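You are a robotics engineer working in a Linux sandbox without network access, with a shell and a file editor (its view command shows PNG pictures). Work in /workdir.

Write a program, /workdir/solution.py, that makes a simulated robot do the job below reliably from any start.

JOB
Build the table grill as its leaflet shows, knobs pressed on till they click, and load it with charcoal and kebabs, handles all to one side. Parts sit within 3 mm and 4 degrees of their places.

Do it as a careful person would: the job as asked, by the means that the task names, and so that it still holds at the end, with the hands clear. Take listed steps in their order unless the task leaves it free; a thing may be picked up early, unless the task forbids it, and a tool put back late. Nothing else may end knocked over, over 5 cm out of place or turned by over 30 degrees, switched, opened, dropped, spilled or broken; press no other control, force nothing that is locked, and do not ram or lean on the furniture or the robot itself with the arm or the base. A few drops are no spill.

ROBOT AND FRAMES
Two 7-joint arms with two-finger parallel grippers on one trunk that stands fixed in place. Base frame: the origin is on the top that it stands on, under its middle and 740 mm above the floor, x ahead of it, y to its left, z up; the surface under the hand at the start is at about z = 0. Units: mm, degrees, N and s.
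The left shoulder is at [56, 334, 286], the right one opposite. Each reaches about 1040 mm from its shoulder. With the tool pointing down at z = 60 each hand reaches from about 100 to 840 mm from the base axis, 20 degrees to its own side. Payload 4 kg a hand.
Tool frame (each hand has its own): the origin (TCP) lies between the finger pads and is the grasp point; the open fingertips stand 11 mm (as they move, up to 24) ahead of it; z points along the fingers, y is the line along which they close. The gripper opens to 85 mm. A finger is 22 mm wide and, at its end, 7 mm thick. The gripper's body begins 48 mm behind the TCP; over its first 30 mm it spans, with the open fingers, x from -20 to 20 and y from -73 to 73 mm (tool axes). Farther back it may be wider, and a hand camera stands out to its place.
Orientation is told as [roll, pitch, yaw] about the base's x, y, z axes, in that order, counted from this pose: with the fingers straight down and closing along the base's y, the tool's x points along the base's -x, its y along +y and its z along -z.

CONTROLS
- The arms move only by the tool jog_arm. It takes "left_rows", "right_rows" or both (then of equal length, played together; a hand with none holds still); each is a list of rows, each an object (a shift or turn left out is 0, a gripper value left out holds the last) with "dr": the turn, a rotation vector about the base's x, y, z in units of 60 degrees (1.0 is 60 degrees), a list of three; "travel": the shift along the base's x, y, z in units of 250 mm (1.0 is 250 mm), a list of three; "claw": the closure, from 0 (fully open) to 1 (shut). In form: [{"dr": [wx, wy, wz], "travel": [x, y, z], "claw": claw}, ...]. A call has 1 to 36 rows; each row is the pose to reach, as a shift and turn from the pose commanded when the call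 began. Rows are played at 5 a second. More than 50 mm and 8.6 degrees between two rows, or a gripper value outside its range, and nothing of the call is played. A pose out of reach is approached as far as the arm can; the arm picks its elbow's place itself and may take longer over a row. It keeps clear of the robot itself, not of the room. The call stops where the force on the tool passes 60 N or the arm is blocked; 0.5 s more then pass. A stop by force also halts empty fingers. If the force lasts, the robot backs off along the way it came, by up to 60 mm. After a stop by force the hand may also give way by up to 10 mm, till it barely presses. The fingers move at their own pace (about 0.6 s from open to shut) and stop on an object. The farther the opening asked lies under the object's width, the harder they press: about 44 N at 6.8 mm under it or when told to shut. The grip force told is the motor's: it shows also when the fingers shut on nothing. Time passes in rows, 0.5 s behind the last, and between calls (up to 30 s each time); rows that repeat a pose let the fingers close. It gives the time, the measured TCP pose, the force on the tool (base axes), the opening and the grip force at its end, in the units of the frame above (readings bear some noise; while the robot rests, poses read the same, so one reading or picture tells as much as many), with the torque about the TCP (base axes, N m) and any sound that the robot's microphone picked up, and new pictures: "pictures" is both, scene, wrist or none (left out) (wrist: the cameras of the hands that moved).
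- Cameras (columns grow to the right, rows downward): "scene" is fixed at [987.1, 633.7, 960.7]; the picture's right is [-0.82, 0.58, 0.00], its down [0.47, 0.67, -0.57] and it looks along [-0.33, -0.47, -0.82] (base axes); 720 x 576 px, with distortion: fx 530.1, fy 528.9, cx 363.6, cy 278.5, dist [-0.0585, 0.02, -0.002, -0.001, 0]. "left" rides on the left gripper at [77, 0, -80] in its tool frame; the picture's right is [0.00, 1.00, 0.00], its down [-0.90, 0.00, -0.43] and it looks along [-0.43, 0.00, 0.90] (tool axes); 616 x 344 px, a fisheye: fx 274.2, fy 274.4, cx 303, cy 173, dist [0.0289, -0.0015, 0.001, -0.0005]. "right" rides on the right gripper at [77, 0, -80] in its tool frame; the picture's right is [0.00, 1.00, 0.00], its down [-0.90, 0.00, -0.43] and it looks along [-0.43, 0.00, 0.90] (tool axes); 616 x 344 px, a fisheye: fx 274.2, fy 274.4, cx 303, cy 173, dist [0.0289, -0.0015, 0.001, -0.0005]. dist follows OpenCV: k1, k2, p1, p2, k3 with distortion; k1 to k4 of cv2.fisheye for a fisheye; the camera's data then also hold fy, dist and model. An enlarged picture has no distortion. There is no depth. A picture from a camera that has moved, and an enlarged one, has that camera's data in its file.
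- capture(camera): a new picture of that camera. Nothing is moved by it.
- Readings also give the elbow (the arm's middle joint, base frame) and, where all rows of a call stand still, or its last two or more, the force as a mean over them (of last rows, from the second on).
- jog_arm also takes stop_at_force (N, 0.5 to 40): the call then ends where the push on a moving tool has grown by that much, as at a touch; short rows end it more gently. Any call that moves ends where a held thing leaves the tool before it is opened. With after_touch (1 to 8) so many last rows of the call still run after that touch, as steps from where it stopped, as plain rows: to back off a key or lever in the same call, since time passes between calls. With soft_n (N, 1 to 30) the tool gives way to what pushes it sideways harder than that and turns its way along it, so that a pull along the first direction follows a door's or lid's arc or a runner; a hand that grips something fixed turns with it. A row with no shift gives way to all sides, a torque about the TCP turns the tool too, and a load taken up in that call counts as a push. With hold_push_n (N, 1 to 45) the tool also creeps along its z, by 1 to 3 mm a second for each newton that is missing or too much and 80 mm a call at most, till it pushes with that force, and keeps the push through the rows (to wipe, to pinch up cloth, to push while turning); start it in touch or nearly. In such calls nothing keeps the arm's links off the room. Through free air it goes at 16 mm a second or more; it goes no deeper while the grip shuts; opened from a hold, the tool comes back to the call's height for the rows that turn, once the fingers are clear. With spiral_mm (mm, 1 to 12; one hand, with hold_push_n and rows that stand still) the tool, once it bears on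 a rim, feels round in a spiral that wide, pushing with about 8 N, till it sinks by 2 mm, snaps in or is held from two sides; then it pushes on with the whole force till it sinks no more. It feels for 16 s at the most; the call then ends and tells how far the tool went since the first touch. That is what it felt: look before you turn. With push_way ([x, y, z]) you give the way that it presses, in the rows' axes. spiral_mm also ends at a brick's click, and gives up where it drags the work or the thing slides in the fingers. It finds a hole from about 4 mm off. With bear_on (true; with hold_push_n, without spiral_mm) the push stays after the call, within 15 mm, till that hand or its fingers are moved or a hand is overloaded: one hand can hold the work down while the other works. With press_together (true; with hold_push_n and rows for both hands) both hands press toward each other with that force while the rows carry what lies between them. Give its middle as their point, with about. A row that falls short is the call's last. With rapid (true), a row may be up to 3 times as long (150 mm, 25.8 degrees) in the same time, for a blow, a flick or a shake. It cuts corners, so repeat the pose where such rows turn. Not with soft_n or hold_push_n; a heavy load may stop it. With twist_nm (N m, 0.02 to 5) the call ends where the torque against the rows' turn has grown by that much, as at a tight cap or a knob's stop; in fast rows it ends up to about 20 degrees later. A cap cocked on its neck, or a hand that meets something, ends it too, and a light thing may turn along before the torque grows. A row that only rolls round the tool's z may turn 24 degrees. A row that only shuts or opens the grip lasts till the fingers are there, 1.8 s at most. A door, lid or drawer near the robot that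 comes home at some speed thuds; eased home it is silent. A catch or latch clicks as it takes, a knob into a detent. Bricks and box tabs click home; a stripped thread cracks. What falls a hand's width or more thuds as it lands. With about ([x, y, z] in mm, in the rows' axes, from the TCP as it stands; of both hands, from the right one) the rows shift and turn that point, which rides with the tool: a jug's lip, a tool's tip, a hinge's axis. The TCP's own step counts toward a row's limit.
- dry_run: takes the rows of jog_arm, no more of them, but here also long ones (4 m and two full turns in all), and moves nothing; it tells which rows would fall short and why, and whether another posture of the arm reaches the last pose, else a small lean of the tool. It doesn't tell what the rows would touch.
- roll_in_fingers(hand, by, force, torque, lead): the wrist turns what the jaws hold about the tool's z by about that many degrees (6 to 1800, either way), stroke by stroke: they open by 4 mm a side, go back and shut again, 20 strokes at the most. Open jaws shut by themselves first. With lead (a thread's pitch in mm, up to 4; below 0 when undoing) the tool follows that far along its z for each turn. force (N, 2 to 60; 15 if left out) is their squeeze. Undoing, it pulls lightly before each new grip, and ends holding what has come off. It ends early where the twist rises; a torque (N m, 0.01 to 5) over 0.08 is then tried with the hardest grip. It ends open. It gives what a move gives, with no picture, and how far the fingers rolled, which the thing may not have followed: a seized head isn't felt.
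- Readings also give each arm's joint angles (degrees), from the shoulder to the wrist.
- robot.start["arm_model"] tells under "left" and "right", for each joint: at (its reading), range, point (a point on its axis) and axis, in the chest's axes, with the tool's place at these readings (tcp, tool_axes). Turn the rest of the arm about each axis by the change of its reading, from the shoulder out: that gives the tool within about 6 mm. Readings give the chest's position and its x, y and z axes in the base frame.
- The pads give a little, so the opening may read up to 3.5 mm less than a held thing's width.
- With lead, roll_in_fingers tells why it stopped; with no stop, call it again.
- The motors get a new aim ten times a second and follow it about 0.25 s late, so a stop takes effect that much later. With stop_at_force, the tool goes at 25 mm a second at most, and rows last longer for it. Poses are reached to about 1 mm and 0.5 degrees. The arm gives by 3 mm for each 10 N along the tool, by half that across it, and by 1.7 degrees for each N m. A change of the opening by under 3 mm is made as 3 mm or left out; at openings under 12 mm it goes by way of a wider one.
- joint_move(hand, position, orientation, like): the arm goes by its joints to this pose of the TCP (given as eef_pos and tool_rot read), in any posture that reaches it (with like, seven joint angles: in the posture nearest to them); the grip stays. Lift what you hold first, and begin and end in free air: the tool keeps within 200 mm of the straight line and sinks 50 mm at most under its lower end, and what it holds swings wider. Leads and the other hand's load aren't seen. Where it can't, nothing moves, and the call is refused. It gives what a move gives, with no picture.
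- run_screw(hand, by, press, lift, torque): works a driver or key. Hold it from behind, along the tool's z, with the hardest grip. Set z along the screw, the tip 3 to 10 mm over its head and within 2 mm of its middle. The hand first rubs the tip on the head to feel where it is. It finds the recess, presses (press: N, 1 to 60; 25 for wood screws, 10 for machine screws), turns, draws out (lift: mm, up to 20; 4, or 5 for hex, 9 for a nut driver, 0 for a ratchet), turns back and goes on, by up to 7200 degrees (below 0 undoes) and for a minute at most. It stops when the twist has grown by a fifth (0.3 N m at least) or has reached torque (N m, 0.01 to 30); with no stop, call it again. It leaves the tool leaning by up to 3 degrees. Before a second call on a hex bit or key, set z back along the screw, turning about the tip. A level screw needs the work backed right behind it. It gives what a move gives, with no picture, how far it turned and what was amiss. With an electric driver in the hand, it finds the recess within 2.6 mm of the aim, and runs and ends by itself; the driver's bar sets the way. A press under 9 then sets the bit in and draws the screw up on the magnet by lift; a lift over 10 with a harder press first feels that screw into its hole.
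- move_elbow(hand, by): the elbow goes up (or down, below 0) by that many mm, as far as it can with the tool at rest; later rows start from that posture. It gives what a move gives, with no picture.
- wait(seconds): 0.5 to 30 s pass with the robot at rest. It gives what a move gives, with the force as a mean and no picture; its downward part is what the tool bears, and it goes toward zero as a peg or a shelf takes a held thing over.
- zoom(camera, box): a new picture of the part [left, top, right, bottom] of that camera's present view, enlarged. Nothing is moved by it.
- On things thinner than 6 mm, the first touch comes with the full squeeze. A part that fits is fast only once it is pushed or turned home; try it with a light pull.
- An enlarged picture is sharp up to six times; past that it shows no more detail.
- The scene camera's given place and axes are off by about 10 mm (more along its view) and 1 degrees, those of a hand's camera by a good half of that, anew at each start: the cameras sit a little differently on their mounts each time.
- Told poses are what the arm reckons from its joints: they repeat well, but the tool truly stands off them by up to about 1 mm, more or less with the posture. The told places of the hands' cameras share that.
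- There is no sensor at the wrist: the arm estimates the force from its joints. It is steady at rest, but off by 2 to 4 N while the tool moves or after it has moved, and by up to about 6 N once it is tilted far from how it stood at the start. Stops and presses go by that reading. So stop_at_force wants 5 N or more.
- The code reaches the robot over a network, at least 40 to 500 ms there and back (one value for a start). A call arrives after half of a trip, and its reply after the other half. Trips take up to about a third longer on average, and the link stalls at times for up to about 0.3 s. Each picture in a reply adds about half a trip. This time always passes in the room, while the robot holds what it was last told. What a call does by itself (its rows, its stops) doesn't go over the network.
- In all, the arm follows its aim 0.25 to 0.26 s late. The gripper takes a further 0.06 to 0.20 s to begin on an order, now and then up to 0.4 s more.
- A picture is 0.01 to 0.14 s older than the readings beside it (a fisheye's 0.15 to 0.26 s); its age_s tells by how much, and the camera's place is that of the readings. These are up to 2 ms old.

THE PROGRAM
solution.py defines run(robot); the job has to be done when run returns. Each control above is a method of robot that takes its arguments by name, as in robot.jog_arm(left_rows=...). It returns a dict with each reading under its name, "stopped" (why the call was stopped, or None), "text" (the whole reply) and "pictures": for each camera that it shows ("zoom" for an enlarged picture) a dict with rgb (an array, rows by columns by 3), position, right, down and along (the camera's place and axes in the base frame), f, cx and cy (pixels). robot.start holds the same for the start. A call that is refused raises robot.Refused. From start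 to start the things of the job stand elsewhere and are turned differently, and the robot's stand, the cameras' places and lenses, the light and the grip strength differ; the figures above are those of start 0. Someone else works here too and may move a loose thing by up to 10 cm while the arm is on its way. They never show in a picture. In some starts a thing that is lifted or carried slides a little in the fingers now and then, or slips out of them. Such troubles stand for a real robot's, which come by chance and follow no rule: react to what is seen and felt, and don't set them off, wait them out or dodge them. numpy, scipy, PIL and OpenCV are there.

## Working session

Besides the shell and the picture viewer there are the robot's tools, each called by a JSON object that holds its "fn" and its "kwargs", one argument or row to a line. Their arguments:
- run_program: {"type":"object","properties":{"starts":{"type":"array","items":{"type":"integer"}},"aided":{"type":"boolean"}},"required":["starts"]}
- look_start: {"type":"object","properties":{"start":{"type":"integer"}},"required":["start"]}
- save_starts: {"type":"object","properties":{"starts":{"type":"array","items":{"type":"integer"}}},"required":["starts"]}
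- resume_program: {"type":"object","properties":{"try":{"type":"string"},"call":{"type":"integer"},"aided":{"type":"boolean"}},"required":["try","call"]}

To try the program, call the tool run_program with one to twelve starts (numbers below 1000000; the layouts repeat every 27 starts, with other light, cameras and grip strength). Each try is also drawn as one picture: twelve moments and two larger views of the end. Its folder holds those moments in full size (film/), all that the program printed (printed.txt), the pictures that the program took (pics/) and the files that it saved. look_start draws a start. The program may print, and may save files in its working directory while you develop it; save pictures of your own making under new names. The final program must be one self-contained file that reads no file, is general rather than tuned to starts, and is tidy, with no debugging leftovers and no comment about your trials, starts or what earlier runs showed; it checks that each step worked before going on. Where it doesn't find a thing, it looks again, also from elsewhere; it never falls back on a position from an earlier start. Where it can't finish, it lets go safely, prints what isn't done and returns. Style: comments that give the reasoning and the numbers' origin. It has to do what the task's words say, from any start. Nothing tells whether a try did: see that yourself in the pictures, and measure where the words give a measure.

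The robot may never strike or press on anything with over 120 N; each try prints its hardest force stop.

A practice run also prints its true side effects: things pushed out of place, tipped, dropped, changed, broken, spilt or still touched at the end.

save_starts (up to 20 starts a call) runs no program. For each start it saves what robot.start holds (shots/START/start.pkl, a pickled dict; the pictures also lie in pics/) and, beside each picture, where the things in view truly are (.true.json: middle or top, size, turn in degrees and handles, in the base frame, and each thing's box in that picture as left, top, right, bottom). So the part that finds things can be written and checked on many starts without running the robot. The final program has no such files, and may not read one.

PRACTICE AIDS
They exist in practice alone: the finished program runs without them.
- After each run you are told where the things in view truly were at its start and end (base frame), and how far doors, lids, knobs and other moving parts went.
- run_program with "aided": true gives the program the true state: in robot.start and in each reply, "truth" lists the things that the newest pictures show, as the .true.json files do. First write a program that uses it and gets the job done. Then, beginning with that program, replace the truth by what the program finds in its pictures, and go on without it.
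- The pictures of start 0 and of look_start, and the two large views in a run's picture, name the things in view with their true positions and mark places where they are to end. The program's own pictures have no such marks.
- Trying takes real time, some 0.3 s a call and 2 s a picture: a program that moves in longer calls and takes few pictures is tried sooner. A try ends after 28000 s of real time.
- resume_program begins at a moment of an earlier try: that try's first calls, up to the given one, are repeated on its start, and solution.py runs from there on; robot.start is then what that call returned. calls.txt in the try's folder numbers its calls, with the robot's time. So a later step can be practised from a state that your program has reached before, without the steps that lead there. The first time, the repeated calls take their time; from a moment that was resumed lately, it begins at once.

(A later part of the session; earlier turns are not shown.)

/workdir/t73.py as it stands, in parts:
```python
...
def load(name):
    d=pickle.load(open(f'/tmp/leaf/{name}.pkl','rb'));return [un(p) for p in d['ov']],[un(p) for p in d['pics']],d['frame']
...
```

```bash
cd /workdir; cat src/d_hand.py; cat src/h_survey.py
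```

```text
# ----------------------------------------------------------------------------
# An arm with its gripper.
# ----------------------------------------------------------------------------
def lean_and_yaw(T):
    """Split a tool's orientation into a turn about the vertical and a lean after it."""
    axis = np.cross(-UP, T[:3, 2])
    lean = unit(axis) * np.degrees(np.arctan2(np.linalg.norm(axis), -T[2, 2]))
    return lean, yaw_of(turn(*-lean) @ T @ DOWN)


def tool_at(point, yaw, lean=(0, 0, 0)):
    return shifted(turn(*lean) @ pose(yaw=yaw) @ DOWN, point)


def raised(T, by):
    return shifted(T, by * UP)


def backed(T, by):
    """A tool pose drawn back from a grip: upward, but in the plane of the pads."""
    return shifted(T, by * unit(UP - T[2, 1] * T[:3, 1]))


ROW_SHIFT, ROW_TURN = 47.0, 8.2  # a little under what one row may do
TOUCH = 9.0  # N: well over the force reading's drift, and too little to harm anything


def straight(start, end, step=ROW_SHIFT):
    """Poses along a straight line, with the shortest turn."""
    shift, spin = end[:3, 3] - start[:3, 3], rotation_vector(end @ inverse(start))
    count = int(1 + max(np.linalg.norm(shift) / step, np.linalg.norm(spin) / ROW_TURN))
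    return [from_axes(turn(*spin * k)[:3, :3] @ start[:3, :3], start[:3, 3] + shift * k)
            for k in np.linspace(0, 1, count + 1)[1:]]


class Joints:
    """The arm's seven joints. Between rows it takes the least joint motion that does the
    step, so where its elbow will go can be told in advance."""

    def __init__(self, model, chest):
        self.zero, self.points = np.radians(model["at"]), chest + model["point"]
        self.axes, self.range = unit(np.array(model["axis"])), np.array(model["range"], float)
        self.range[5, 0] = 0  # bent the other way, the wrist would have to flip over
        self.tool = from_axes(model["tool_axes"], chest + model["tcp"])

    def forward(self, angles):
        """The tool's pose, the Jacobian (in metres and radians) and the elbow."""
        T, points, axes = np.eye(4), [], []
        for point, axis, angle in zip(self.points, self.axes, angles - self.zero):
            points.append(apply(T, point))
            axes.append(T[:3, :3] @ axis)
            R = cv2.Rodrigues(axis * angle)[0]
            T = T @ from_axes(R, point - R @ point)
        T = T @ self.tool
        return T, np.c_[np.cross(axes, T[:3, 3] - points) / 1000, axes].T, points[3]

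    def step(self, angles, goal):
        for _ in range(3):
            T, jacobian, _ = self.forward(angles)
            miss = np.r_[(goal - T)[:3, 3] / 1000, np.radians(rotation_vector(goal @ inverse(T)))]
            angles = angles + jacobian.T @ np.linalg.solve(jacobian @ jacobian.T + 1e-5 * np.eye(6), miss)
        return angles

    def follow(self, angles, poses):
        """At each pose of a path, the elbow's place and the least play of a joint, in degrees."""
        for T in poses:
            angles = self.step(angles, T)
            yield self.forward(angles)[2], np.min((np.degrees(angles)[:, None] - self.range) * [1, -1])

    def swung(self, angles, by):
        """The angles with the elbow swung by that many mm to the left, and the tool at rest."""
        T, _, start = self.forward(angles)
        for _ in range(60):
            _, jacobian, elbow = self.forward(angles)
            if np.linalg.norm(elbow - start) >= abs(by):
                break
            idle = 0.05 * np.linalg.svd(jacobian)[2][-1]
            leftward = np.cross(UP, T[:3, 3] - self.points[1])
            angles = self.step(angles + idle * np.sign(by * (self.forward(angles + idle)[2] - elbow) @ leftward), T)
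        return angles


class Hand:
    UPPER_ARM, FOREARM, WRIST_TO_TCP = 420.8, 314.3, 309.5  # from the arm model's joints
    SPAN = 718.0  # shoulder to wrist; the elbow is then still 25 degrees from straight
    FOLDED = 255.0  # the wrist keeps that far out from the shoulder, as the elbow bends by 145 degrees only
    BEND = 108.0  # the wrist's joint ends at 117
    LINK_RADIUS = 52.0
    ELBOW_LIMIT = -335.0  # the least y of an elbow: farther out, the upper arm meets the room's wall

    def __init__(self, robot, side):
        self.robot, self.side, self.camera = robot, side, Camera(robot, side)
        model, chest = robot.start["arm_model"][side], np.array(robot.start["chest position"])
        self.shoulder = chest + [*model["point"][0][:2], model["point"][1][2]]
        self.roll_sense = -np.sign(np.dot(model["axis"][6], np.array(model["tool_axes"])[:, 2]))
        self.joints, self.bias = Joints(model, chest), np.zeros(3)
        self.load, self.hold = None, np.eye(4)  # the part in the fingers, and its pose in the tool
        self.sag = 0.0  # how much lower than that the part may hang
        self.heard, self.stopped = "", None
        self.read(robot.start)
        # The camera's told place may lie some mm along its view from the drawn one. The
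        # tool's height, which is read to under 1 mm, tells how far.
        told = self.camera.lens.told
        along = (told - self.pose @ MOUNT)[2, 3] / told[2, 2]
        self.camera.mount = MOUNT @ pose(z=along if abs(along) > 1 else 0)
        self.refine(self.camera.lens)
        self.aim = self.pose  # the commanded pose, from which rows count

    def read(self, reply):
        def value(name):
            return np.array(reply[f"{self.side}_{name}"], float)

        axes = Rotation.from_euler("xyz", value("tool_rot"), degrees=True).as_matrix()
        self.pose = from_axes(axes, value("eef_pos") + self.bias) @ DOWN
        self.gap, self.squeeze = float(value("finger_gap")), float(value("grasp_force"))
        self.elbow, self.angles = value("elbow"), np.radians(value("joint angles"))
        self.roll = 180 + self.roll_sense * value("joint angles")[6]
        self.heard += str(reply.get("heard", ""))
        if self.load:
            self.load.pose = self.pose @ self.hold

    def refine(self, picture):
        """The camera's told place has finer digits than the tool's, so it refines that."""
        exact = shifted(picture.told, self.camera.offset) @ inverse(self.camera.mount)
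        self.bias += exact[:3, 3] - self.pose[:3, 3]
        self.pose = exact

    def correct_by(self, offset):
        """Add an offset to where this hand sees things. The level part is the arm's error. The
        height is the camera's, as the pads tell its place along the tool only roughly."""
        self.camera.correction = inverse(MOUNT) @ pose(z=-offset[2]) @ MOUNT @ self.camera.correction
        offset = offset * LEVEL
        self.camera.offset += offset
        self.bias += offset
        self.pose, self.aim = shifted(self.pose, offset), shifted(self.aim, offset)

    # --- posture ---
    def wrist(self, T):
        return T[:3, 3] - self.WRIST_TO_TCP * T[:3, 2]

    def span(self, T):
        return np.linalg.norm(self.wrist(T) - self.shoulder)

    def bearing(self, point):
        return np.degrees(np.arctan2(*(point - self.shoulder)[1::-1]))

    def posture(self, T):
        """The elbow, the wrist's bend and its roll for a tool pose, with the elbow up.

        The roll runs from 0 to 360; the last joint's stops lie at its ends, where
        the hand's camera faces the shoulder."""
        wrist, span = self.wrist(T), self.span(T)
        line = unit(wrist - self.shoulder)
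        along = min((self.UPPER_ARM ** 2 - self.FOREARM ** 2 + span ** 2) / (2 * span), self.UPPER_ARM)
        elbow = self.shoulder + along * line + np.sqrt(self.UPPER_ARM ** 2 - along ** 2) * unit(UP - line[2] * line)
        back = unit(elbow - wrist) @ T[:3, :3]
        return elbow, np.degrees(np.arccos(np.clip(-back[2], -1, 1))), np.degrees(np.arctan2(back[1], back[0])) % 360

    def strain(self, T):
        """0 for an easy pose, 1 at the edge of the arm's range, more beyond it."""
        _, bend, roll = self.posture(T)
        out = np.linalg.norm((self.wrist(T) - self.shoulder)[:2])
        return max(0.0, 1 + (self.span(T) - self.SPAN) / 50, 1 + (self.FOLDED - out) / 50,
                   1 + (bend - self.BEND) / 15, 1 + (15 - bend) / 15, 1 + (abs(roll - 180) - 158) / 35)

    def links(self, T, elbow=None):
        """The axes of upper arm, forearm and wrist."""
        elbow = self.posture(T)[0] if elbow is None else elbow
        joints = [self.shoulder, elbow, self.wrist(T), apply(T, (0, 0, -190))]
        return list(zip(joints, joints[1:]))

    def solids(self, T=None):
        """The arm as it stands, or as it would with its tool at T."""
        T, elbow = (self.pose, self.elbow) if T is None else (T, None)
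        ball = self.LINK_RADIUS * lathe([(0.5, -1), (1.1, 0), (0.5, 1)], sides=8)
        links = Solids.of(np.r_[a + ball, b + ball] for a, b in self.links(T, elbow))
        return links + gripper(round(self.gap)).at(T)

    def sweep(self, start, end):
        """Poses from start to end, turning the way round that keeps the last joint off
        its stops, and drawn in toward the shoulder where the arm would be too short."""
        (lean_a, yaw_a), (lean_b, yaw_b) = lean_and_yaw(start), lean_and_yaw(end)
        roll_a, roll_b = self.posture(start)[2], self.posture(end)[2]
        if abs(roll_a - 180) > 160:  # this near the stops, only the joint tells which it is at
            roll_a = self.roll + wrap(roll_a - self.roll)
        about = roll_b - roll_a + self.bearing(self.wrist(end)) - self.bearing(self.wrist(start))
        yaw_b = yaw_a + about + wrap(yaw_b - yaw_a - about)
        count = int(1 + max(1.15 * apart(start, end)[0] / ROW_SHIFT,
                            np.hypot(yaw_b - yaw_a, np.linalg.norm(lean_b - lean_a)) / ROW_TURN))
        a, b = np.r_[start[:3, 3], yaw_a, lean_a], np.r_[end[:3, 3], yaw_b, lean_b]
        return [self.drawn_in(tool_at(v[:3], v[3], v[4:])) for v in np.linspace(a, b, count + 1)[1:]]

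    def drawn_in(self, T):
        out = self.wrist(T) - self.shoulder
        excess = np.linalg.norm(out[:2]) - np.sqrt(max((self.SPAN + 4) ** 2 - out[2] ** 2, 0))
        return shifted(T, -max(excess, 0) * unit(out * LEVEL))

    # --- motion ---
    def play(self, poses, gap=None, **options):
        """Go through the poses, with the fingers set to a gap. False if a call was stopped."""
        path = [self.aim]
        for T in poses:
            path += straight(path[-1], T)
        for first in range(1, len(path), 36):
            part = path[first:first + 36]
            rows = [{"travel": ((T[:3, 3] - self.aim[:3, 3]) / 250).tolist(),
                     "dr": (rotation_vector(T @ inverse(self.aim)) / 60).tolist()} for T in part]
            if gap is not None:
                for row in rows:
                    row["claw"] = float(np.clip(1 - gap / FULL_GAP, 0, 1))
            reply = self.robot.jog_arm(**{self.side + "_rows": rows}, **options)
            self.read(reply)
            self.stopped = reply["stopped"] or ("out of reach" in reply["text"] and "out of reach")
            if self.stopped:
                self.aim = self.pose  # a stop leaves the command where the tool is
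                return False
            self.aim = part[-1]
        return True

    def travel(self, poses, gap=None):
        """Go through free air. The tool lands within about 0.5 mm of the command, so a
        part of what is left over is taken for a drift of the command's reckoning."""
        done = self.play([*poses, poses[-1]], gap)
        distance, angle = apart(self.pose, self.aim)
        share = 1.0 if distance > 2.5 or angle > 1.5 else 0.3
        self.aim = self.aim @ twist(share * difference(self.aim, self.pose))
        return done

    def set_gap(self, gap):
        self.play([self.aim] * 2, gap)

    def grips(self, width):
        """Whether the fingers press on something that wide; the pads give by up to 3.5 mm."""
        return self.squeeze > 3 and max(width - 5, 1.0) < self.gap < width + 2.5

    def feel_down(self, T):
        """Go slowly to a pose until something is met. The stop comes 0.25 s late, so the
        rows are short: the arm's give turns each mm beyond the touch into 3 N."""
        step = max(2.0, apart(self.aim, T)[0] / 33)
        return self.play([*straight(self.aim, T, step), T], stop_at_force=TOUCH)

    def elbow_fault(self, angles, poses):
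        """How badly the elbow would stray on a path: far from its highest place, for which
        clearances are planned, or toward the room's wall. With a joint at its stop, the arm
        would throw its elbow about in ways that can't be told."""
        return max(max(np.linalg.norm(elbow - self.posture(T)[0]) - 130,
                       5 * (self.ELBOW_LIMIT - elbow[1]), 20 * (4 - play), 0)
                   for (elbow, play), T in zip(self.joints.follow(angles, poses), poses))

    def swing_elbow(self, poses):
        """Swing the elbow, with the tool at rest in free air, to where it suits a path best."""
        swung = [self.joints.swung(self.angles, by) for by in (40, -40, 80, -80, 120, -120, 170, -170)]
        options = [a for a in swung if self.joints.forward(a)[2][1] > min(self.ELBOW_LIMIT - 5, self.elbow[1])]
        best = min([self.angles, *options], key=lambda angles: self.elbow_fault(angles, poses[1:]))
        if best is not self.angles:
            self.take_posture(best)

    @property
    def wound_up(self):
        """The shoulder can hold the elbow in two ways. Turned to the back, it has too little play."""
        return abs(self.angles[0]) > np.pi / 2

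    def unwind_shoulder(self):
        """With the elbow high, changing from one way to the other hardly moves the tool."""
        if self.wound_up:
            self.raise_elbow()
        if self.wound_up:
            self.take_posture(wrap(self.angles * [1, -1, 1, 1, 1, 1, 1] + [np.pi, 0, np.pi, 0, 0, 0, 0], 2 * np.pi))

    def raise_elbow(self):
        self.read(self.robot.move_elbow(hand=self.side, by=100.0))

    def take_posture(self, angles):
        orientation = Rotation.from_matrix((self.pose @ DOWN)[:3, :3]).as_euler("xyz", degrees=True)
        try:
            self.read(self.robot.joint_move(hand=self.side, position=(self.pose[:3, 3] - self.bias).tolist(),
                                            orientation=orientation.tolist(), like=np.degrees(angles).tolist()))
            self.aim = self.pose
        except self.robot.Refused:
            self.raise_elbow()


# ----------------------------------------------------------------------------
# Looking the table over.
# ----------------------------------------------------------------------------
# The big and tall parts come first, as they hide the others.
COUNTS = {"long wall": 2, "short wall": 2, "grate": 1, "pan": 1, "kebab": 4, "briquette": 5, "knob": 4}
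LIES_AT = {"long wall": 10.0, "short wall": 10.0, "kebab": 4.0}  # on the rack's board and the tray
# A part that fell may lie higher: on a low thing, or if it is small, in or on the grill.
LIFTS = {"kebab": (0, 20, 50, 95), "briquette": (0, 20, 45, 70), "knob": (0, 20, 45, 109)}
< truncated lines 293-338 >
...f(part.pose) > 1 or part.pose[2, 2] < 0):
        spins += [turn(y=180)]
    return [part.pose @ pose(*part.shape.middle) @ spin @ pose(*-part.shape.middle) for spin in spins]


def fit_freely(part, close, wide, screens):
    """Move a part to where it fits best, whichever way it lies. Parallel edges can hold a fit
    at a wrong tilt or a bar's width too far, so it is shaken out of there a few times."""
    angle, middle = np.array(ASKEW.get(part.kind, (8, 5, 3))), pose(*part.shape.middle)

    def fitted(T):
        trial = Part(part.kind, T)
        for pictures, shift, spread in ((wide, 6, 1.0), (close, 2.5, 0.5), (close, 1, 0.2)):
            fit = fit_part(trial, pictures, screens, shift, angle * spread, own_axes=True)
        return fit.merit(), fit, trial.pose

    results = [fitted(T) for T in ways_to_lie(part)]
    for shake in () if part.kind == "knob" else SHAKES:
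        results.append(fitted(max(results, key=lambda r: r[0])[2] @ middle @ twist(shake) @ inverse(middle)))
    _, fit, part.pose = max(results, key=lambda r: r[0])
    return fit


def likeliest_pose(shape, evidence, rng):
    """The pose, of all in space, that gathers most evidence in a shape, and the share of its
    points that have some. Poses are drawn at random, and then ever closer about the best."""
    outline = shape.points[::1 + len(shape.points) // 30] - shape.middle
    points, corner = np.r_[0.93 * outline, 0.5 * outline], np.r_[REACHED_AREA[0], -VOXEL]
    places = corner + VOXEL * np.array(np.unravel_index(np.argsort(-evidence, None)[:2000], evidence.shape)).T
    places, spins = np.tile(places, (3, 1)), Rotation.random(6000, rng)
    for shift in np.geomspace(25, 1, 25):
        spots = points @ spins.inv().as_matrix() + places[:, None]
        gathered = map_coordinates(evidence, ((spots - corner) / VOXEL).T, order=1, cval=evidence.min())
        best = np.argsort(-gathered.sum(0))[:300]
        result = from_axes(spins[best[0]].as_matrix(), places[best[0]]), np.mean(gathered[:, best[0]] > 0)
        shakes = shift * rng.normal(size=(3000, 6)) * rng.uniform(size=(3000, 1))
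        places = places[best.repeat(10)] + shakes[:, :3]
        spins = Rotation.from_rotvec(shakes[:, 3:], degrees=True) * spins[best.repeat(10)]
    return result[0] @ pose(*-shape.middle), result[1]


class Survey:
    def __init__(self, bench):
        self.bench, self.rounds, self.done = bench, 0, False

    def look_round(self):
        """Pictures of the whole table; each round takes them from other sides."""
        bench, pictures = self.bench, []
        self.rounds += 1
        for hand, sense in zip(bench.hands, (1, -1)):
            for k, spot in enumerate(VIEW_SPOTS[hand.side], self.rounds - 1):
                aside = 30 * np.sin(np.array([2.4, 1.3]) * (self.rounds - 1))
                bench.view(hand, np.array([*spot + aside, 20.0]), 180 + sense * (-110, -40, 40, 110)[k % 4], 260)
                pictures.append(bench.picture(hand))
        return pictures

    def scene_picture(self):
        self.bench.park(*self.bench.hands)
        return self.bench.picture(None, box(*REACHED_AREA.T, (0, 260)))

    def suggest(self, kind, count, pictures, others, lift=0):
        """Rated places for parts of a kind, as they usually lie, that don't overlap the others."""
        look, screens = LOOKS[kind], self.bench.screens()
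        view = TopView(pictures, self.bench.cover(kind), REACHED_AREA, look.height + lift, look.tone)
        ways = [pose(z=LIES_AT.get(kind, 0) + lift, yaw=yaw) for yaw in ((0, 180) if kind == "kebab" else (0,))]
        if kind == "briquette" and lift == 20:  # one that stands on its end shows at that height too
            ways += [pose(yaw=yaw) @ BRIQUETTE_ON_END for yaw in (0, 20, 40)]
        for x, y, yaw, score in view.best_places(look, 3 * count + 5):
            for way in ways:
                part = Part(kind, pose(x, y, 0, yaw) @ way)
                if score > 0.25 and not any(map(part.overlaps, others)):
                    yield np.sqrt(score) * fit_lying(part, pictures, screens, 3).support, part

    def suggest_askew(self, kind, pictures):
        """A rated pose for a large part that may lie any way round: each picture that shows
        its tone at a point over the table speaks for that point, and each other against it."""
        axes = [np.arange(low, high, VOXEL) for low, high in (*REACHED_AREA.T, (-VOXEL, 200))]
        grid = np.stack(np.meshgrid(*axes, indexing="ij"), -1)
        free = (self.bench.table.distance(grid.reshape(-1, 3)).reshape(grid.shape[:3]) < 50) & (grid[..., 2] >= 0)
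        tone, views = tone_at(grid[free], LOOKS[kind].tone, pictures, self.bench.cover(kind))
        evidence = np.full(free.shape, -5.0)
        evidence[free] = views * (tone - 0.55)
        T, share = likeliest_pose(SHAPES[kind], evidence, np.random.default_rng(self.rounds))
        return 0.5 * share, Part(kind, T)

    def find(self, kind, count, pictures, least=0.45):
        """Add up to count parts of a kind that lie free and as usual."""
        bench = self.bench
        for rating, part in sorted(self.suggest(kind, count, pictures, bench.parts), key=lambda r: -r[0]):
            if rating > least and len(bench.all(kind)) < count and not any(map(part.overlaps, bench.parts)):
                bench.parts.append(part)

    def find_leaflet(self, overviews, pictures):
        """The leaflet faces away from the robot, somewhere on the table's near half. The scene
        camera proposes its place. The printed panels suit a sheet that is shifted by a panel's
        width too, so its place is the one where all four of its sides show."""
        def sides_shown(fit):
            _, y, z = np.vstack([s.shape.points[s.index] for s in fit.sights]).T
            hits = np.concatenate([s.hits for s in fit.sights])
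            return np.prod([(hits[side].sum() + 1) / (side.sum() + 5) for side in (y < -209, y > 209, z < 1, z > 256)])

        screens, rated = self.bench.screens(), []
        for x, y in itertools.product((310, 390), range(-200, 401, 60)):
            leaflet = Part("leaflet", pose(x, y))
            fit_part(leaflet, overviews, screens, (35, 30, 0), (0, 0, 8))
            if all(apart(leaflet.pose, other.pose)[0] > 10 for _, other in rated):
                rated.append((fit_part(leaflet, overviews + pictures, screens, (8, 8, 0), (0, 0, 1.5)), leaflet))
        rated = [(sides_shown(fit), leaflet) for fit, leaflet in rated if fit.support > 0.4]
        if not rated:
            raise Trouble("the leaflet isn't to be seen")
        self.bench.parts.append(max(rated, key=lambda r: r[0])[1])

    def calibrate(self):
        """Calibrate all cameras on the frame. Returns the wide pictures taken on the way."""
        bench, frame, wide, places = self.bench, self.bench.frame, [], {}
        for hand in bench.hands[::-1]:
            close = []
            for roll in (55, 140, 220, 305)[::1 if hand.roll < 180 else -1]:
                bench.view(hand, apply(frame.pose, (0, 0, 40)), roll, 240)
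                close.append(bench.picture(hand, frame.corners()))
                wide.append(bench.picture(hand))
            of_pads = bench.picture(hand, apply(hand.pose, OPEN_PADS.corners))
            frame.pose, fit = calibrate_hand(hand.camera, of_pads, close, frame.pose)
            if min(s.hits.mean() for s in fit.sights) < 0.65:
                raise Trouble(f"the {hand.side} camera doesn't see the frame alike from all sides")
            places[hand] = frame.pose[:3, 3]
        # Each arm is a mm or two off. They are made to agree on the frame, with the table at z = 0.
        frame.pose = pose(*np.mean([*places.values()], 0) * LEVEL, yaw_of(frame.pose))
        for hand, place in places.items():
            hand.correct_by(frame.pose[:3, 3] - place)
        bench.park(*bench.hands)
        fit = calibrate_scene(bench.scene, [bench.picture(), bench.picture(None, frame.corners())], frame.pose)
        if fit.support < 0.5:
            raise Trouble("the scene camera doesn't see the frame where the hands do")
        return wide

    def first_look(self):
        bench = self.bench
        bench.parts = []
        for hand in bench.hands:
            hand.unwind_shoulder()
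        pictures = self.look_round()
        for hand in bench.hands:
            align_with_pads(hand.camera, [p for p in pictures if p.camera is hand.camera])
        self.find("frame", 1, pictures, least=0.3)  # the cameras' angles aren't calibrated yet
        if not bench.parts:
            raise Trouble("the frame isn't to be seen")
        pictures += self.calibrate() + [self.scene_picture()]
        self.find_leaflet([bench.scene.lens, bench.picture()], pictures)
        for kind, count in COUNTS.items():
            self.find(kind, count, pictures)
            self.search(kind, pictures)
        # The rack and the tray lie centred under their parts.
        for holder, parts in (("rack", bench.all("long wall") + bench.all("short wall")), ("tray", bench.all("kebab"))):
            if parts:
                middle = np.mean([p.middle for p in parts], 0) * LEVEL
                bench.holders.append(Part(holder, pose(*middle, yaw_of(parts[0].pose))))
        feet = np.vstack([p.corners() for p in bench.parts + bench.holders if p.kind != "leaflet"]) * LEVEL
        bench.table = Solids.of([np.r_[feet - 500 * UP, feet + 500 * UP]])
        self.done = True

    # --- after a trouble ---
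    def find_frame_again(self, pictures):
        """Look for the frame where it was, and then ever farther from there."""
        bench, before = self.bench, self.bench.frame.pose
        for shift in sorted(itertools.product((0, -45, 45, -90, 90), repeat=2), key=np.linalg.norm):
            bench.move_frame(shifted(before, (*shift, 0)))
            for spread in (1.0, 0.2):
                fit = self.fit_frame(best_pictures(pictures, bench.frame, Solids()), 18 * spread, 9 * spread)
            if fit.support > 0.6:
                # Wide pictures are good to 4 mm only, so they can't better what was known.
                if np.abs(bench.frame.corners() - bench.frame.corners(before)).max() < 4:
                    bench.move_frame(before)
                else:
                    self.fit_frame(bench.look_closely([bench.frame])[0], 3, 1)
                return
        bench.move_frame(before)
        raise Trouble("the frame isn't to be seen")

    def fit_frame(self, pictures, shift, angle):
        bench = self.bench
        frame = copy.copy(bench.frame)
        seated = Solids.of(p.corners() for p in bench.parts if p.seat is not None)
        fit = fit_part(frame, pictures, seated, (shift, shift, 0), (0, 0, angle))
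        bench.move_frame(frame.pose)
        return fit

    def is_there(self, part, pictures):
        screens, trial = self.bench.screens(part), copy.copy(part)
        if part.kind == "leaflet":
            return fit_part(trial, pictures, screens, (4, 4, 0), (0, 0, 1)).support > 0.4
        fit = fit_lying(trial, pictures, screens, 2)
        return fit.support > 0.55 and fit.support_across() > 0.35 and self.has_its_tone(part, pictures)

    def has_its_tone(self, part, pictures):
        inner = (part.samples() + part.middle) / 2
        tone, views = tone_at(inner, LOOKS[part.kind].tone, pictures, self.bench.cover(part.kind, part))
        return tone @ views > 0.3 * views.sum()

    def inspect(self, part):
        """Find how a part lies, whichever way that is. False if it isn't there."""
        close, wide = self.bench.look_closely([part])
        fit = fit_freely(part, close, wide, self.bench.screens())
        return fit.support > 0.65 and fit.support_across() > 0.35 and self.has_its_tone(part, wide)

    def search(self, kind, pictures, seats=()):
        """Look for the missing parts of a kind, also in free seats, and inspect the likeliest places."""
        bench, screens, doubts = self.bench, self.bench.screens(), 0
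        missing = COUNTS[kind] - len(bench.all(kind))
        if not missing:
            return
        # A large part may lie on a low thing; pan and grate also askew at the height of their seats.
        lifts = LIFTS.get(kind) or (0, 15, *(seat[2, 3] for seat in seats if "wall" not in kind))
        rated = [r for lift in lifts for r in self.suggest(kind, missing, pictures, bench.all(kind), lift)]
        if self.done and kind not in LIFTS:
            rated.append(self.suggest_askew(kind, pictures))
        # The grill is dark and full of edges, so a fit on it proves less than one on the table.
        for part in (Part(kind, bench.frame.pose @ seat) for seat in seats):
            rated.append((0.4 * fit_lying(part, pictures, screens, 2).support, part))
        for rating, part in sorted(rated, key=lambda r: -r[0]):
            if rating < 0.2 or doubts == 3 or len(bench.all(kind)) == COUNTS[kind]:
                break
            if self.has_room(part) and self.has_its_tone(part, pictures):
                if self.inspect(part) and self.has_room(part) and self.lies_clear(part):
                    bench.parts.append(part)
                else:
                    doubts += 1

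    def has_room(self, part):
        """Whether a part's middle is no known part's middle, and lies outside all that is known.
        A knob's may lie in a pin, and only a small part's in the hollow of pan or grate."""
        bench = self.bench
        known = bench.screens(*(bench.all("frame") if part.kind == "knob" else []))
        if part.kind not in LIFTS:
            known += Solids.of(p.corners() for p in bench.all("pan") + bench.all("grate"))
        return (known.distance(part.middle[None])[0] > 0
                and all(np.linalg.norm(p.middle - part.middle) > 15 for p in bench.all(part.kind)))

    def lies_clear(self, part):
        """Whether a part reaches no farther into the table or other parts than a fit may err."""
        shape = part.shape
        half = np.maximum(shape.box.max(0) - shape.middle - 3.5, 0)
        core = apply(part.pose, shape.middle + np.clip(shape.points - shape.middle, -half, half))
        cut = self.bench.screens(self.bench.frame, *self.bench.all("leaflet")).hide(core, part.middle)
        return np.mean(cut | (core[:, 2] < 0)) < 0.05

    def look_again(self, suspect, kind, seats):
        """Forget the suspect part and all that isn't where it was, and search for what is
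        missing. A part of the kind may be in one of the seats."""
        bench = self.bench
        pictures = self.look_round() + [self.scene_picture()]
        bench.parts = [p for p in bench.parts if p is not suspect or p.seat is not None]
        self.find_frame_again(pictures)
        bench.parts = [p for p in bench.parts if p is bench.frame or p.seat is not None or self.is_there(p, pictures)]
        if not bench.all("leaflet"):
            self.find_leaflet([bench.picture()], pictures)
        for other in COUNTS:
            self.search(other, pictures, seats if other == kind else ())
```

```bash
cd /workdir; ls runs/*/layout.pkl | wc -l; ls runs/*/layout.pkl | tail -40 | tr '\n' ' '; grep -n "layout" dev/*.py; python - <<'E'
import pickle,numpy as np
L=pickle.load(open('runs/046_start121/layout.pkl','rb'))
print(L.keys())
for k,T in L['parts']: print(k,T[:3,3].round(),round(np.degrees(np.arctan2(T[1,0],T[0,0]))))
print(L.get('holders'))
E
grep -h -i "someone\|moved" runs/04[0-6]*/*.txt | head -30
```

```text
84
runs/038_start83/layout.pkl runs/038_start84/layout.pkl runs/038_start85/layout.pkl runs/038_start86/layout.pkl runs/038_start87/layout.pkl runs/038_start88/layout.pkl runs/039_start85/layout.pkl runs/039_start89/layout.pkl runs/039_start90/layout.pkl runs/039_start91/layout.pkl runs/039_start92/layout.pkl runs/039_start93/layout.pkl runs/040_start94/layout.pkl runs/040_start95/layout.pkl runs/040_start96/layout.pkl runs/040_start97/layout.pkl runs/040_start98/layout.pkl runs/040_start99/layout.pkl runs/041_start100/layout.pkl runs/041_start101/layout.pkl runs/041_start102/layout.pkl runs/041_start103/layout.pkl runs/041_start104/layout.pkl runs/041_start105/layout.pkl runs/043_start108/layout.pkl runs/044_start100/layout.pkl runs/044_start104/layout.pkl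 runs/044_start108/layout.pkl runs/045_start112/layout.pkl runs/045_start113/layout.pkl runs/045_start114/layout.pkl runs/045_start115/layout.pkl runs/045_start116/layout.pkl runs/045_start117/layout.pkl runs/046_start118/layout.pkl runs/046_start119/layout.pkl runs/046_start120/layout.pkl runs/046_start121/layout.pkl runs/046_start122/layout.pkl runs/046_start123/layout.pkl dev/log.py:91:def _layout(r,s):
dev/log.py:93:    pickle.dump(dict(parts=[(p.kind,p.pose) for p in b.parts],holders=[(p.kind,p.pose) for p in b.holders],table=b.table.parts),open('layout.pkl','wb'))
dev/log.py:94:_wrap(Survey,'first_look',after=_layout)
dict_keys(['parts', 'holders', 'table'])
frame [534.  80.  -0.] 96
leaflet [363. -22.   0.] -2
long wall [ 446. -267.   10.] 112
long wall [ 485. -251.   10.] 112
short wall [ 524. -236.   10.] 112
short wall [ 563. -219.   10.] 112
grate [444. 373.   0.] 82
pan [ 726. -234.    0.] 101
kebab [666. 295.   4.] 0
kebab [666. 463.   4.] 0
kebab [666. 351.   4.] 0
kebab [666. 407.   4.] 0
briquette [820. 209.   0.] 101
briquette [744. 163.   0.] 9
briquette [776.  88.   0.] 167
briquette [796.  -4.   0.] 8
briquette [720.   6.   0.] 166
knob [408.  67.   0.] 60
knob [733. -64.   0.] 90
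knob [664. 189.   0.] 60
knob [710.  65.   0.] 60
[('rack', array([[-3.72304837e-01, -9.28110504e-01,  0.00000000e+00,
         5.04831197e+02],
       [ 9.28110504e-01, -3.72304837e-01,  0.00000000e+00,
        -2.43244848e+02],
       [ 0.00000000e+00,  0.00000000e+00,  1.00000000e+00,
         0.00000000e+00],
       [ 0.00000000e+00,  0.00000000e+00,  0.00000000e+00,
         1.00000000e+00]])), ('tray', array([[ 9.99997526e-01,  2.22427722e-03,  0.00000000e+00,
         6.85340165e+02],
       [-2.22427722e-03,  9.99997526e-01,  0.00000000e+00,
         3.79052958e+02],
       [ 0.00000000e+00,  0.00000000e+00,  1.00000000e+00,
         0.00000000e+00],
       [ 0.00000000e+00,  0.00000000e+00,  0.00000000e+00,
         1.00000000e+00]]))]
Trouble: a kebab has moved from between the fingers
```

```bash
cd /workdir; grep -H "Trouble" runs/03[3-9]*/printed.txt runs/04*/printed.txt | grep -i "where it was\|moved\|lie still" | sed 's/runs\///' | head -50; cat dev/log.py | head -100; sed -n 1,60p src/h_survey.py
```

```text
035_start77/printed.txt:Trouble: a grate isn't where it was
036_start77/printed.txt:Trouble: a pan isn't where it was
036_start78/printed.txt:Trouble: a short wall isn't where it was
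036_start78/printed.txt:Trouble: a short wall isn't where it was
036_start79/printed.txt:Trouble: a short wall isn't where it was
036_start79/printed.txt:Trouble: a briquette isn't where it was
038_start83/printed.txt:Trouble: a kebab isn't where it was
038_start85/printed.txt:Trouble: a grate isn't where it was
041_start100/printed.txt:Trouble: a knob isn't where it was
041_start105/printed.txt:Trouble: a knob isn't where it was
042_start109/printed.txt:Trouble: a pan isn't where it was
042_start110/printed.txt:Trouble: a grate isn't where it was
042_start110/printed.txt:Trouble: a kebab has moved from between the fingers
043_start108/printed.txt:Trouble: a knob isn't where it was
043_start108/printed.txt:Trouble: a knob isn't where it was
046_start118/printed.txt:Trouble: a pan isn't where it was
046_start119/printed.txt:Trouble: a knob isn't where it was
046_start120/printed.txt:Trouble: a grate isn't where it was
046_start121/printed.txt:Trouble: a kebab isn't where it was
046_start123/printed.txt:Trouble: a kebab isn't where it was
# ---- development only: logs what the program does ----
import time as _t
_L=open('dev.log','w') if __name__!='dv' else None
def _log(*a):
    n=globals().get('REC');s='%3d'%n.n if n else ''
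    print(s,*a,file=_L,flush=True)
_FITS=[];_S={}
def _wrap(cls,name,before=None,after=None):
    f=getattr(cls,name)
    def g(*a,**k):
        if before: before(*a,**k)
        try: r=f(*a,**k)
        except Trouble as e:
            if not hasattr(e,'told'): e.told=1;_log('TROUBLE in',name,str(e)[:110],_sup() if _FITS else '',_FITS and '%.2f'%_FITS[-1].support_across());_shot('trouble')
            raise
        if after: after(r,*a,**k)
        return r
    setattr(cls,name,g)
def _p(T): return '[%.1f %.1f %.1f | %.1f %.1f]'%(*T[:3,3],yaw_of(T),np.degrees(np.arccos(np.clip(T[2,2],-1,1))))
def _f(v): return '['+' '.join('%.1f'%x for x in v)+']'
def _shot(tag,fit=None):
    fit=fit or (_FITS and _FITS[-1])
    if not fit or not fit.sights: return
    out={}
    for s in fit.sights:
        im=out.setdefault(id(s.picture),(255*(np.clip(s.picture.smooth[:,:,::-1],0,255)/255.)**.7).astype(np.uint8).copy())
        for p,h in zip(s.pixels,getattr(s,'hits',np.zeros(len(s.pixels)))): cv2.circle(im,tuple(np.round(p*16).astype(int)),16,(0,255,0) if h else (0,0,255),-1,cv2.LINE_AA,4)
    ims=list(out.values())[:3];H=max(i.shape[0] for i in ims)
    import os;os.makedirs('fits',exist_ok=True)
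    cv2.imwrite('fits/%04d_%s.jpg'%(REC.n,tag),np.hstack([np.pad(i,((0,H-i.shape[0]),(0,0),(0,0))) for i in ims]))
_wrap(Fit,'__init__',after=lambda r,s,*a,**k:(_FITS.append(s),len(_FITS)>3 and _FITS.pop(0)))
def _sup(f=None): f=f or _FITS[-1];return ' '.join('%.2f/%d'%(f.support_of([s]),s.outline.sum()) for s in f.sights[:12])
def _play(r,h,poses,gap=None,**o):
    heard=REC.last.get('heard') or ''
    if o or not r or heard or gap in (0,8.5):
        _log('   play',h.side[0],o and list(o.values()),'stop=%s'%str(h.stopped)[:70] if not r else '',heard,'err',_f(h.pose[:3,3]-poses[-1][:3,3]),'F',_f(REC.last[h.side+'_force']),'M',_f(np.array(REC.last[h.side+'_ft_torque'])*10),'gap',h.gap,'G %.0f'%h.squeeze)
_wrap(Hand,'play',after=_play)
_wrap(Hand,'swing_elbow',lambda h,p:_S.update(e=h.elbow.copy(),f=h.elbow_fault(h.angles,p),T=h.pose),lambda r,h,p:_log('   swing',h.side,_f(_S['e']),'->',_f(h.elbow),'fault %.0f -> %.0f'%(_S['f'],h.elbow_fault(h.angles,p))))
def _rd(r,h,reply):
    import re
    m=re.findall(r'.*leant.*',reply.get('text',''))
    if m: _log('   LEANT',m,_f(h.elbow))
_wrap(Hand,'read',after=_rd)
_wrap(Bench,'drive',after=lambda r,b,h,T,g:apart(h.pose,T)[0]>2 and _log('   drive missed',_f(h.pose[:3,3]-T[:3,3])))
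_sg=Survey.suggest
def _suggest(s,k,c,p,o,lift=0):
    r=sorted(_sg(s,k,c,p,o,lift),key=lambda r:-r[0]);_log('suggest',k,lift,' '.join('%.2f'%a+_f([*q.pose[:2,3],yaw_of(q.pose)]) for a,q in r[:c+1]));return r
Survey.suggest=_suggest
_wrap(Survey,'find_leaflet',after=lambda r,s,*a:_log('leaflet',[_p(p.pose) for p in s.bench.all('leaflet')]))
_wrap(Survey,'calibrate',after=lambda r,s:_log('calibrated',_p(s.bench.frame.pose),[_f(h.camera.offset) for h in s.bench.hands]))
_wrap(Survey,'find_frame_again',lambda s,p:_S.update(F=s.bench.frame.pose),lambda r,s,p:_log('frame again',_f(difference(_S['F'],s.bench.frame.pose)),'%.2f'%_FITS[-1].support))
_wrap(Survey,'is_there',after=lambda r,s,p,pics:(not r or _FITS[-1].support<.7) and _log('   is_there',r,p.kind,_p(p.pose),'%.2f %.2f'%(_FITS[-1].support,_FITS[-1].support_across()),'tone',_S.get('tone')))
def _tone(r,s,part,pictures):
    t,v=tone_at((part.samples()+part.middle)/2,LOOKS[part.kind].tone,pictures,s.bench.cover(part.kind,part));_S['tone']='%.2f'%(t@v/max(v.sum(),1))
    if r and t@v<.45*v.sum(): _log('   weak tone',part.kind,_S['tone'])
_wrap(Survey,'has_its_tone',after=_tone)
_ff=fit_freely
def fit_freely(*a):
    _S['best']=_ff(*a);return _S['best']
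def _insp(r,s,p):
    best=_S['best']
    _log('inspect',r,p.kind,_p(_S['I']),'->',_p(p.pose),_sup(best),'across %.2f'%best.support_across(),'tone',_S.get('tone'),'merit',int(best.merit()),'clear',s.lies_clear(p),'cpu %.0f'%_t.process_time());_shot('inspect',best)
_wrap(Survey,'inspect',lambda s,p:_S.update(I=p.pose),_insp)
def _b4pick(j,h,g,p): _S['T']=p.pose.copy();_log('PICK',p.kind,h.side,_p(p.pose),'lean %.0f'%tilt_of(p.pose@g.tool),'/ %.0f'%np.degrees(np.arccos(-g.tool[2,2])),'w',g.width,'cpu %.0f'%_t.process_time())
_wrap(Job,'pick',_b4pick,lambda r,j,h,g,p:(_log('   picked; moved',_f(difference(_S['T'],p.pose)),_sup()),_shot('pick')))
def _b4m(j,pics,p,*a): _S['T']=p.pose.copy();_S['F']=j.bench.frame.pose.copy();_S['piv']=a[2].pose.copy() if len(a)>2 else None
def _true_off(p,place):
    tr=REC.last.get('truth',[]);fr=[t for t in tr if 'frame' in t['name']]
    c=p.middle;near=[t for t in tr if np.linalg.norm(t['centre']-c)<12 and p.kind.split()[0][:4] in t['name']]
    if not fr or not near: return ''
    f=pose(*fr[0]['centre'][:2],0,fr[0]['yaw']+180*(abs(wrap(fr[0]['yaw']-yaw_of(_S['J'].bench.frame.pose)))>90));d=apply(inverse(f),near[0]['centre'])-p.corners(place).mean(0)
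    return 'TRUE '+_f(d)+' (meas '+_f(apply(inverse(_S['J'].bench.frame.pose),c)-p.corners(place).mean(0))+') tilt %s'%near[0].get('tilt')
def _am(r,j,pics,p,*a):
    F=j.bench.frame.pose;h=[h for h in j.bench.hands if h.load is p];_S['J']=j
    place=min((s@t for s in j.seats[p.kind] for t in turns(p.kind)),key=lambda s:sum(apart(F@s,p.pose)))
    _log('   measure',('in hand '+_f(difference(_S['piv'],p.pose@inverse(_S['T'])@_S['piv']))+' F '+_f(REC.last.get(h[0].side+'_force',[]))) if h else ('REVIEW ' if len(pics)>2 else 'SEATED ')+_f(difference(F@place,p.pose))+' '+_true_off(p,place),'frame',_f(difference(_S['F'],F)[[0,1,2,5]]),_sup(),'' if r else 'LOST');_shot('held' if h else 'seated%d'%len(_FITS[-1].sights) if len(pics)<3 else 'review%d'%(p.middle[1]))
_wrap(Job,'measure',_b4m,_am)
def _al(r,j,h,p): _log('   locate %.1f'%r,_f(difference(_S['L'],p.pose)[[0,1,5]]),_sup(),'across %.2f'%_FITS[-1].support_across())
_wrap(Job,'locate',lambda j,h,p:_S.update(L=p.pose.copy()),_al)
_TR=[]
def _truth(r):
    for t in r.get('truth',[]):
        v=np.r_[t['centre'],t['yaw'] or 0,t.get('tilt') or 0]
        if not any(n==t['name'] and np.abs(v-o).max()<2.5 for n,o in _TR):
            _TR.append((t['name'],v))
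            if REC.n>45: _log('      ~',t['name'],_f(v))
for _n in ('advance','recover'): _wrap(Job,_n)
_wrap(Survey,'first_look')
_wrap(Job,'set_down',lambda j,h,p:_log('   down at',_p(p)))
_wrap(Job,'seat',lambda j,h,s,p:_log('   to',_p(p)))
def _layout(r,s):
    import pickle;b=s.bench
    pickle.dump(dict(parts=[(p.kind,p.pose) for p in b.parts],holders=[(p.kind,p.pose) for p in b.holders],table=b.table.parts),open('layout.pkl','wb'))
_wrap(Survey,'first_look',after=_layout)
_wrap(Job,'measure_droop',after=lambda r,j,p,h:_log('   droop',r))


# ----------------------------------------------------------------------------
# Looking the table over.
# ----------------------------------------------------------------------------
# The big and tall parts come first, as they hide the others.
COUNTS = {"long wall": 2, "short wall": 2, "grate": 1, "pan": 1, "kebab": 4, "briquette": 5, "knob": 4}
LIES_AT = {"long wall": 10.0, "short wall": 10.0, "kebab": 4.0}  # on the rack's board and the tray
# A part that fell may lie higher: on a low thing, or if it is small, in or on the grill.
LIFTS = {"kebab": (0, 20, 50, 95), "briquette": (0, 20, 45, 70), "knob": (0, 20, 45, 109)}
# How far such a part may be tilted and turned about its own axes, where it shows.
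ASKEW = {"kebab": (0, 6, 4), "briquette": (12, 10, 8), "knob": (14, 14, 0)}
# Twists that take a fit off a wrong, parallel edge: about the spacing of a grate's bars, or a rim's height.
SHAKES = [sense * shake for shake in np.diag([16, 8, 12, 10, 6, 0])[:5] for sense in (1, -1)]
VOXEL = 8.0  # a third of the grate's height
# Each hand looks down on its half of the table from four spots, turning its camera as it goes.
VIEW_SPOTS = {"left": [(470, 400), (720, 400), (720, 150), (470, 150)],
              "right": [(470, -260), (720, -260), (720, -50), (470, -50)]}


def fit_part(part, pictures, screens, shift, angle, own_axes=False):
    """Move a part to where it fits the pictures. It may be off by a shift and by an angle
    about its middle, both in the room's axes or in its own."""
    pivot = part.pose @ pose(*part.shape.middle) if own_axes else pose(*part.middle)
    unknowns, within = Unknowns(), inverse(pivot) @ part.pose
    move = unknowns.add(shift, angle)
    fit = Fit([seen_by(p, part.shape, lambda x: pivot @ move(x) @ within, screens) for p in pictures], unknowns.sigma)
    part.pose = pivot @ move(fit.x) @ within
    return fit


def fit_lying(part, pictures, screens, shift):
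    """The same for a part that can only have slid and turned on what it lies on."""
    height, spins = part.pose[2, 3], part.kind == "knob" and tilt_of(part.pose) < 20  # no turn of that shows
    angle = 0 if spins else np.degrees(shift / LOOKS[part.kind].half[0])
    fit = fit_part(part, best_pictures(pictures, part, screens), screens, (shift, shift, 0.7), (0, 0, angle))
    part.pose[2, 3] = height  # it was free only to take up the camera's error
    return fit


def best_pictures(pictures, part, screens):
    """The four pictures that show most of a part, and largest."""
    def worth(picture):
        distance = np.linalg.norm(picture.pose[:3, 3] - part.middle)
        return in_view(picture, part.samples(), screens).mean() ** 2 * picture.focal[0] / distance

    return sorted(pictures, key=worth)[-4:]


def ways_to_lie(part):
    """The poses that look alike from afar. A knob may stand on either end or lie on its
    side, and a large part that doesn't lie as usual may be upside down."""
    spins = [turn()]
    if part.kind == "knob":
        spins += [turn(y=180)] + [pose(yaw=yaw) @ turn(y=90) for yaw in range(0, 360, 30)]
    elif part.kind not in LIFTS and (tilt_of(part.pose) > 1 or part.pose[2, 2] < 0):
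        spins += [turn(y=180)]
    return [part.pose @ pose(*part.shape.middle) @ spin @ pose(*-part.shape.middle) for spin in spins]
```

```bash
cd /workdir; for r in 036_start77 036_start78 036_start79 038_start83 038_start85 046_start118 046_start120 046_start121 046_start123 041_start100 041_start105 046_start119; do echo == $r; grep -B14 "TROUBLE.*where it was" runs/$r/dev.log | grep "PICK\|~\|TROUBLE" | cut -c1-130 | tail -5;  grep -A60 "TROUBLE.*where it was" runs/$r/dev.log | grep "inspect True" | cut -c1-120| head -2; done
```

```text
== 036_start77
 50 PICK pan right [765.0 -236.4 0.0 | 96.6 0.0] lean 6 / 6 w 1.6 cpu 36
 53       ~ steel ash pan [695.0 -252.0 10.0 97.0 0.0]
 54 TROUBLE in locate a pan isn't where it was 0.50/76 0.33
 85 inspect True pan [694.4 -250.5 0.0 | 97.2 0.0] -> [694.7 -251.4 -0.7 | 97.5 0.6] 0.99/144 0.98/144 0.99/144 across 1
125 inspect True pan [657.6 -178.4 0.0 | 74.1 0.0] -> [656.1 -175.6 14.5 | 73.4 7.6] 1.00/121 1.00/144 1.00/144 across 1
== 036_start78
282       ~ short grill wall [465.0 228.0 171.0 176.0 0.0]
282       ~ short grill wall [619.0 -246.0 55.0 101.0 6.0]
283       ~ short grill wall [465.0 229.0 63.0 176.0 0.0]
287 PICK short wall right [616.8 -246.4 22.1 | -79.2 30.2] lean 38 / 24 w 3 cpu 103
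289 TROUBLE in locate a short wall isn't where it was 0.28/142 0.23
271 inspect True short wall [650.3 -244.4 10.0 | 101.1 0.0] -> [658.9 -242.5 10.6 | 101.0 5.7] 0.77/142 0.95/142 0.87/14
320 inspect True short wall [621.7 -246.3 10.0 | 101.2 0.0] -> [614.1 -246.6 10.7 | 100.9 5.6] 0.75/142 0.97/142 0.82/14
== 036_start79
448       ~ charcoal briquette [535.0 176.0 154.0 92.0 0.0]
451       ~ charcoal briquette [535.0 176.0 149.0 92.0 0.0]
452       ~ charcoal briquette [535.0 175.0 56.0 92.0 0.0]
456 PICK briquette left [784.6 -7.1 0.0 | 100.9 0.0] lean 24 / 24 w 54 cpu 196
458 TROUBLE in locate a briquette isn't where it was 0.19/102 0.43
252 inspect True short wall [652.4 -202.1 10.0 | 90.8 0.0] -> [661.3 -198.9 10.2 | 90.8 5.8] 0.80/142 0.80/142 1.00/142 
340 inspect True knob [428.1 -78.2 0.0 | 0.0 0.0] -> [429.0 -78.6 18.6 | 180.0 179.7] 0.85/40 1.00/41 1.00/40 across 0.9
== 038_start83
356       ~ seekh kebab [535.0 169.0 147.0 97.0 1.0]
357       ~ seekh kebab [536.0 170.0 99.0 97.0 1.0]
361 PICK kebab left [678.9 335.3 4.0 | 2.1 0.0] lean 12 / 12 w 14 cpu 123
364       ~ seekh kebab [713.0 393.0 16.0 94.0 0.0]
365 TROUBLE in locate a kebab isn't where it was 0.08/83 0.12
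396 inspect True kebab [693.1 390.5 4.0 | 4.3 0.0] -> [693.2 390.7 5.8 | 4.3 0.4] 0.96/179 0.99/178 0.99/180 across 0.98
== 038_start85
 65       ~ steel ash pan [550.0 75.0 136.0 84.0 0.0]
 66       ~ steel ash pan [551.0 75.0 28.0 84.0 0.0]
 70 PICK grate left [465.0 414.4 0.0 | -94.7 0.0] lean 0 / 0 w 3 cpu 43
 74       ~ iron coal grate [388.0 436.0 13.0 86.0 0.0]
 75 TROUBLE in locate a grate isn't where it was 0.21/82 0.23
105 inspect True grate [388.6 434.8 0.0 | 86.1 0.0] -> [387.4 435.8 0.4 | 86.1 0.3] 1.00/144 0.92/144 1.00/144 across 0.
165 inspect True grate [482.9 289.1 0.0 | 92.6 0.0] -> [484.4 285.7 21.6 | 93.7 11.3] 0.79/139 0.86/144 0.93/138 across 
== 046_start118
 54 PICK pan right [745.0 -276.8 0.0 | 80.0 0.0] lean 6 / 6 w 1.6 cpu 43
 57       ~ steel ash pan [757.0 -211.0 10.0 80.0 0.0]
 58 TROUBLE in locate a pan isn't where it was 0.47/97 0.07
 90 inspect True pan [757.9 -211.4 0.0 | 80.2 0.0] -> [757.1 -211.2 -1.1 | 80.1 0.5] 0.90/144 0.99/144 1.00/144 across 0
== 046_start120
 61       ~ steel ash pan [563.0 100.0 137.0 91.0 0.0]
 62       ~ steel ash pan [563.0 101.0 28.0 91.0 0.0]
 66 PICK grate left [380.1 408.0 0.0 | -162.5 0.0] lean 6 / 6 w 3 cpu 46
 68       ~ iron coal grate [302.0 393.0 13.0 17.0 0.0]
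 69 TROUBLE in locate a grate isn't where it was 0.54/118 0.22
101 inspect True grate [302.5 391.6 0.0 | 17.3 0.0] -> [303.0 392.3 0.7 | 17.3 0.3] 0.83/144 0.97/144 1.00/144 across 1.
== 046_start121
279       ~ charcoal briquette [531.0 122.0 148.0 96.0 60.0]
280       ~ charcoal briquette [531.0 122.0 56.0 96.0 60.0]
294 PICK kebab left [665.8 351.1 4.0 | -0.1 0.0] lean 6 / 6 w 14 cpu 127
295       ~ seekh kebab [666.0 328.0 16.0 91.0 0.0]
296 TROUBLE in locate a kebab isn't where it was 0.18/152 0.08
327 inspect True kebab [646.8 326.3 4.0 | 1.0 0.0] -> [646.6 326.6 5.4 | 1.0 0.5] 0.99/180 0.94/177 0.99/180 across 0.95
385 inspect True kebab [665.3 295.4 4.0 | -0.3 0.0] -> [665.1 295.1 5.3 | -0.2 0.6] 0.98/180 0.99/178 0.98/180 across 0.
== 046_start123
303       ~ seekh kebab [570.0 156.0 148.0 90.0 0.0]
304       ~ seekh kebab [570.0 156.0 98.0 90.0 1.0]
308 PICK kebab left [683.1 456.5 4.0 | -0.6 0.0] lean 12 / 12 w 14 cpu 126
309       ~ seekh kebab [695.0 396.0 16.0 86.0 0.0]
310 TROUBLE in locate a kebab isn't where it was 0.03/133 0.23
341 inspect True kebab [676.3 398.2 4.0 | -4.5 0.0] -> [676.9 398.5 5.8 | -4.5 0.3] 0.96/180 0.99/179 0.99/180 across 0.
== 041_start100
162 PICK knob right [641.7 19.3 0.0 | -90.0 0.0] lean 6 / 6 w 25 cpu 76
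166 TROUBLE in locate a knob isn't where it was 0.00/40 0.07
197 inspect True knob [604.7 54.7 0.0 | 0.0 0.0] -> [604.2 54.9 0.5 | 0.0 0.1] 1.00/40 1.00/40 1.00/40 across 0.97 tone 
== 041_start105
124 PICK short wall right [660.1 -242.2 10.0 | 100.9 0.0] lean 0 / 0 w 3 cpu 51
138 PICK knob right [647.7 -7.9 0.0 | -90.0 0.0] lean 18 / 18 w 25 cpu 65
142 TROUBLE in locate a knob isn't where it was 0.00/40 0.07
173 inspect True knob [561.5 26.7 0.0 | 0.0 0.0] -> [562.3 27.3 1.1 | -0.0 0.9] 0.97/40 1.00/42 1.00/40 across 0.96 tone
245 inspect True knob [627.7 89.6 0.0 | 60.0 0.0] -> [627.2 90.1 1.1 | 60.0 0.3] 1.00/40 1.00/40 1.00/42 across 0.96 ton
== 046_start119
164 PICK knob left [432.4 58.6 0.0 | -150.0 0.0] lean 12 / 12 w 25 cpu 74
183 PICK knob left [687.8 169.7 0.0 | 180.0 0.0] lean 0 / 0 w 25 cpu 77
185 TROUBLE in locate a knob isn't where it was 0.00/40 0.07
215 inspect True knob [697.5 229.9 0.0 | 0.0 0.0] -> [697.8 230.3 1.2 | -0.0 1.1] 1.00/40 0.97/40 1.00/42 across 0.92 to
```

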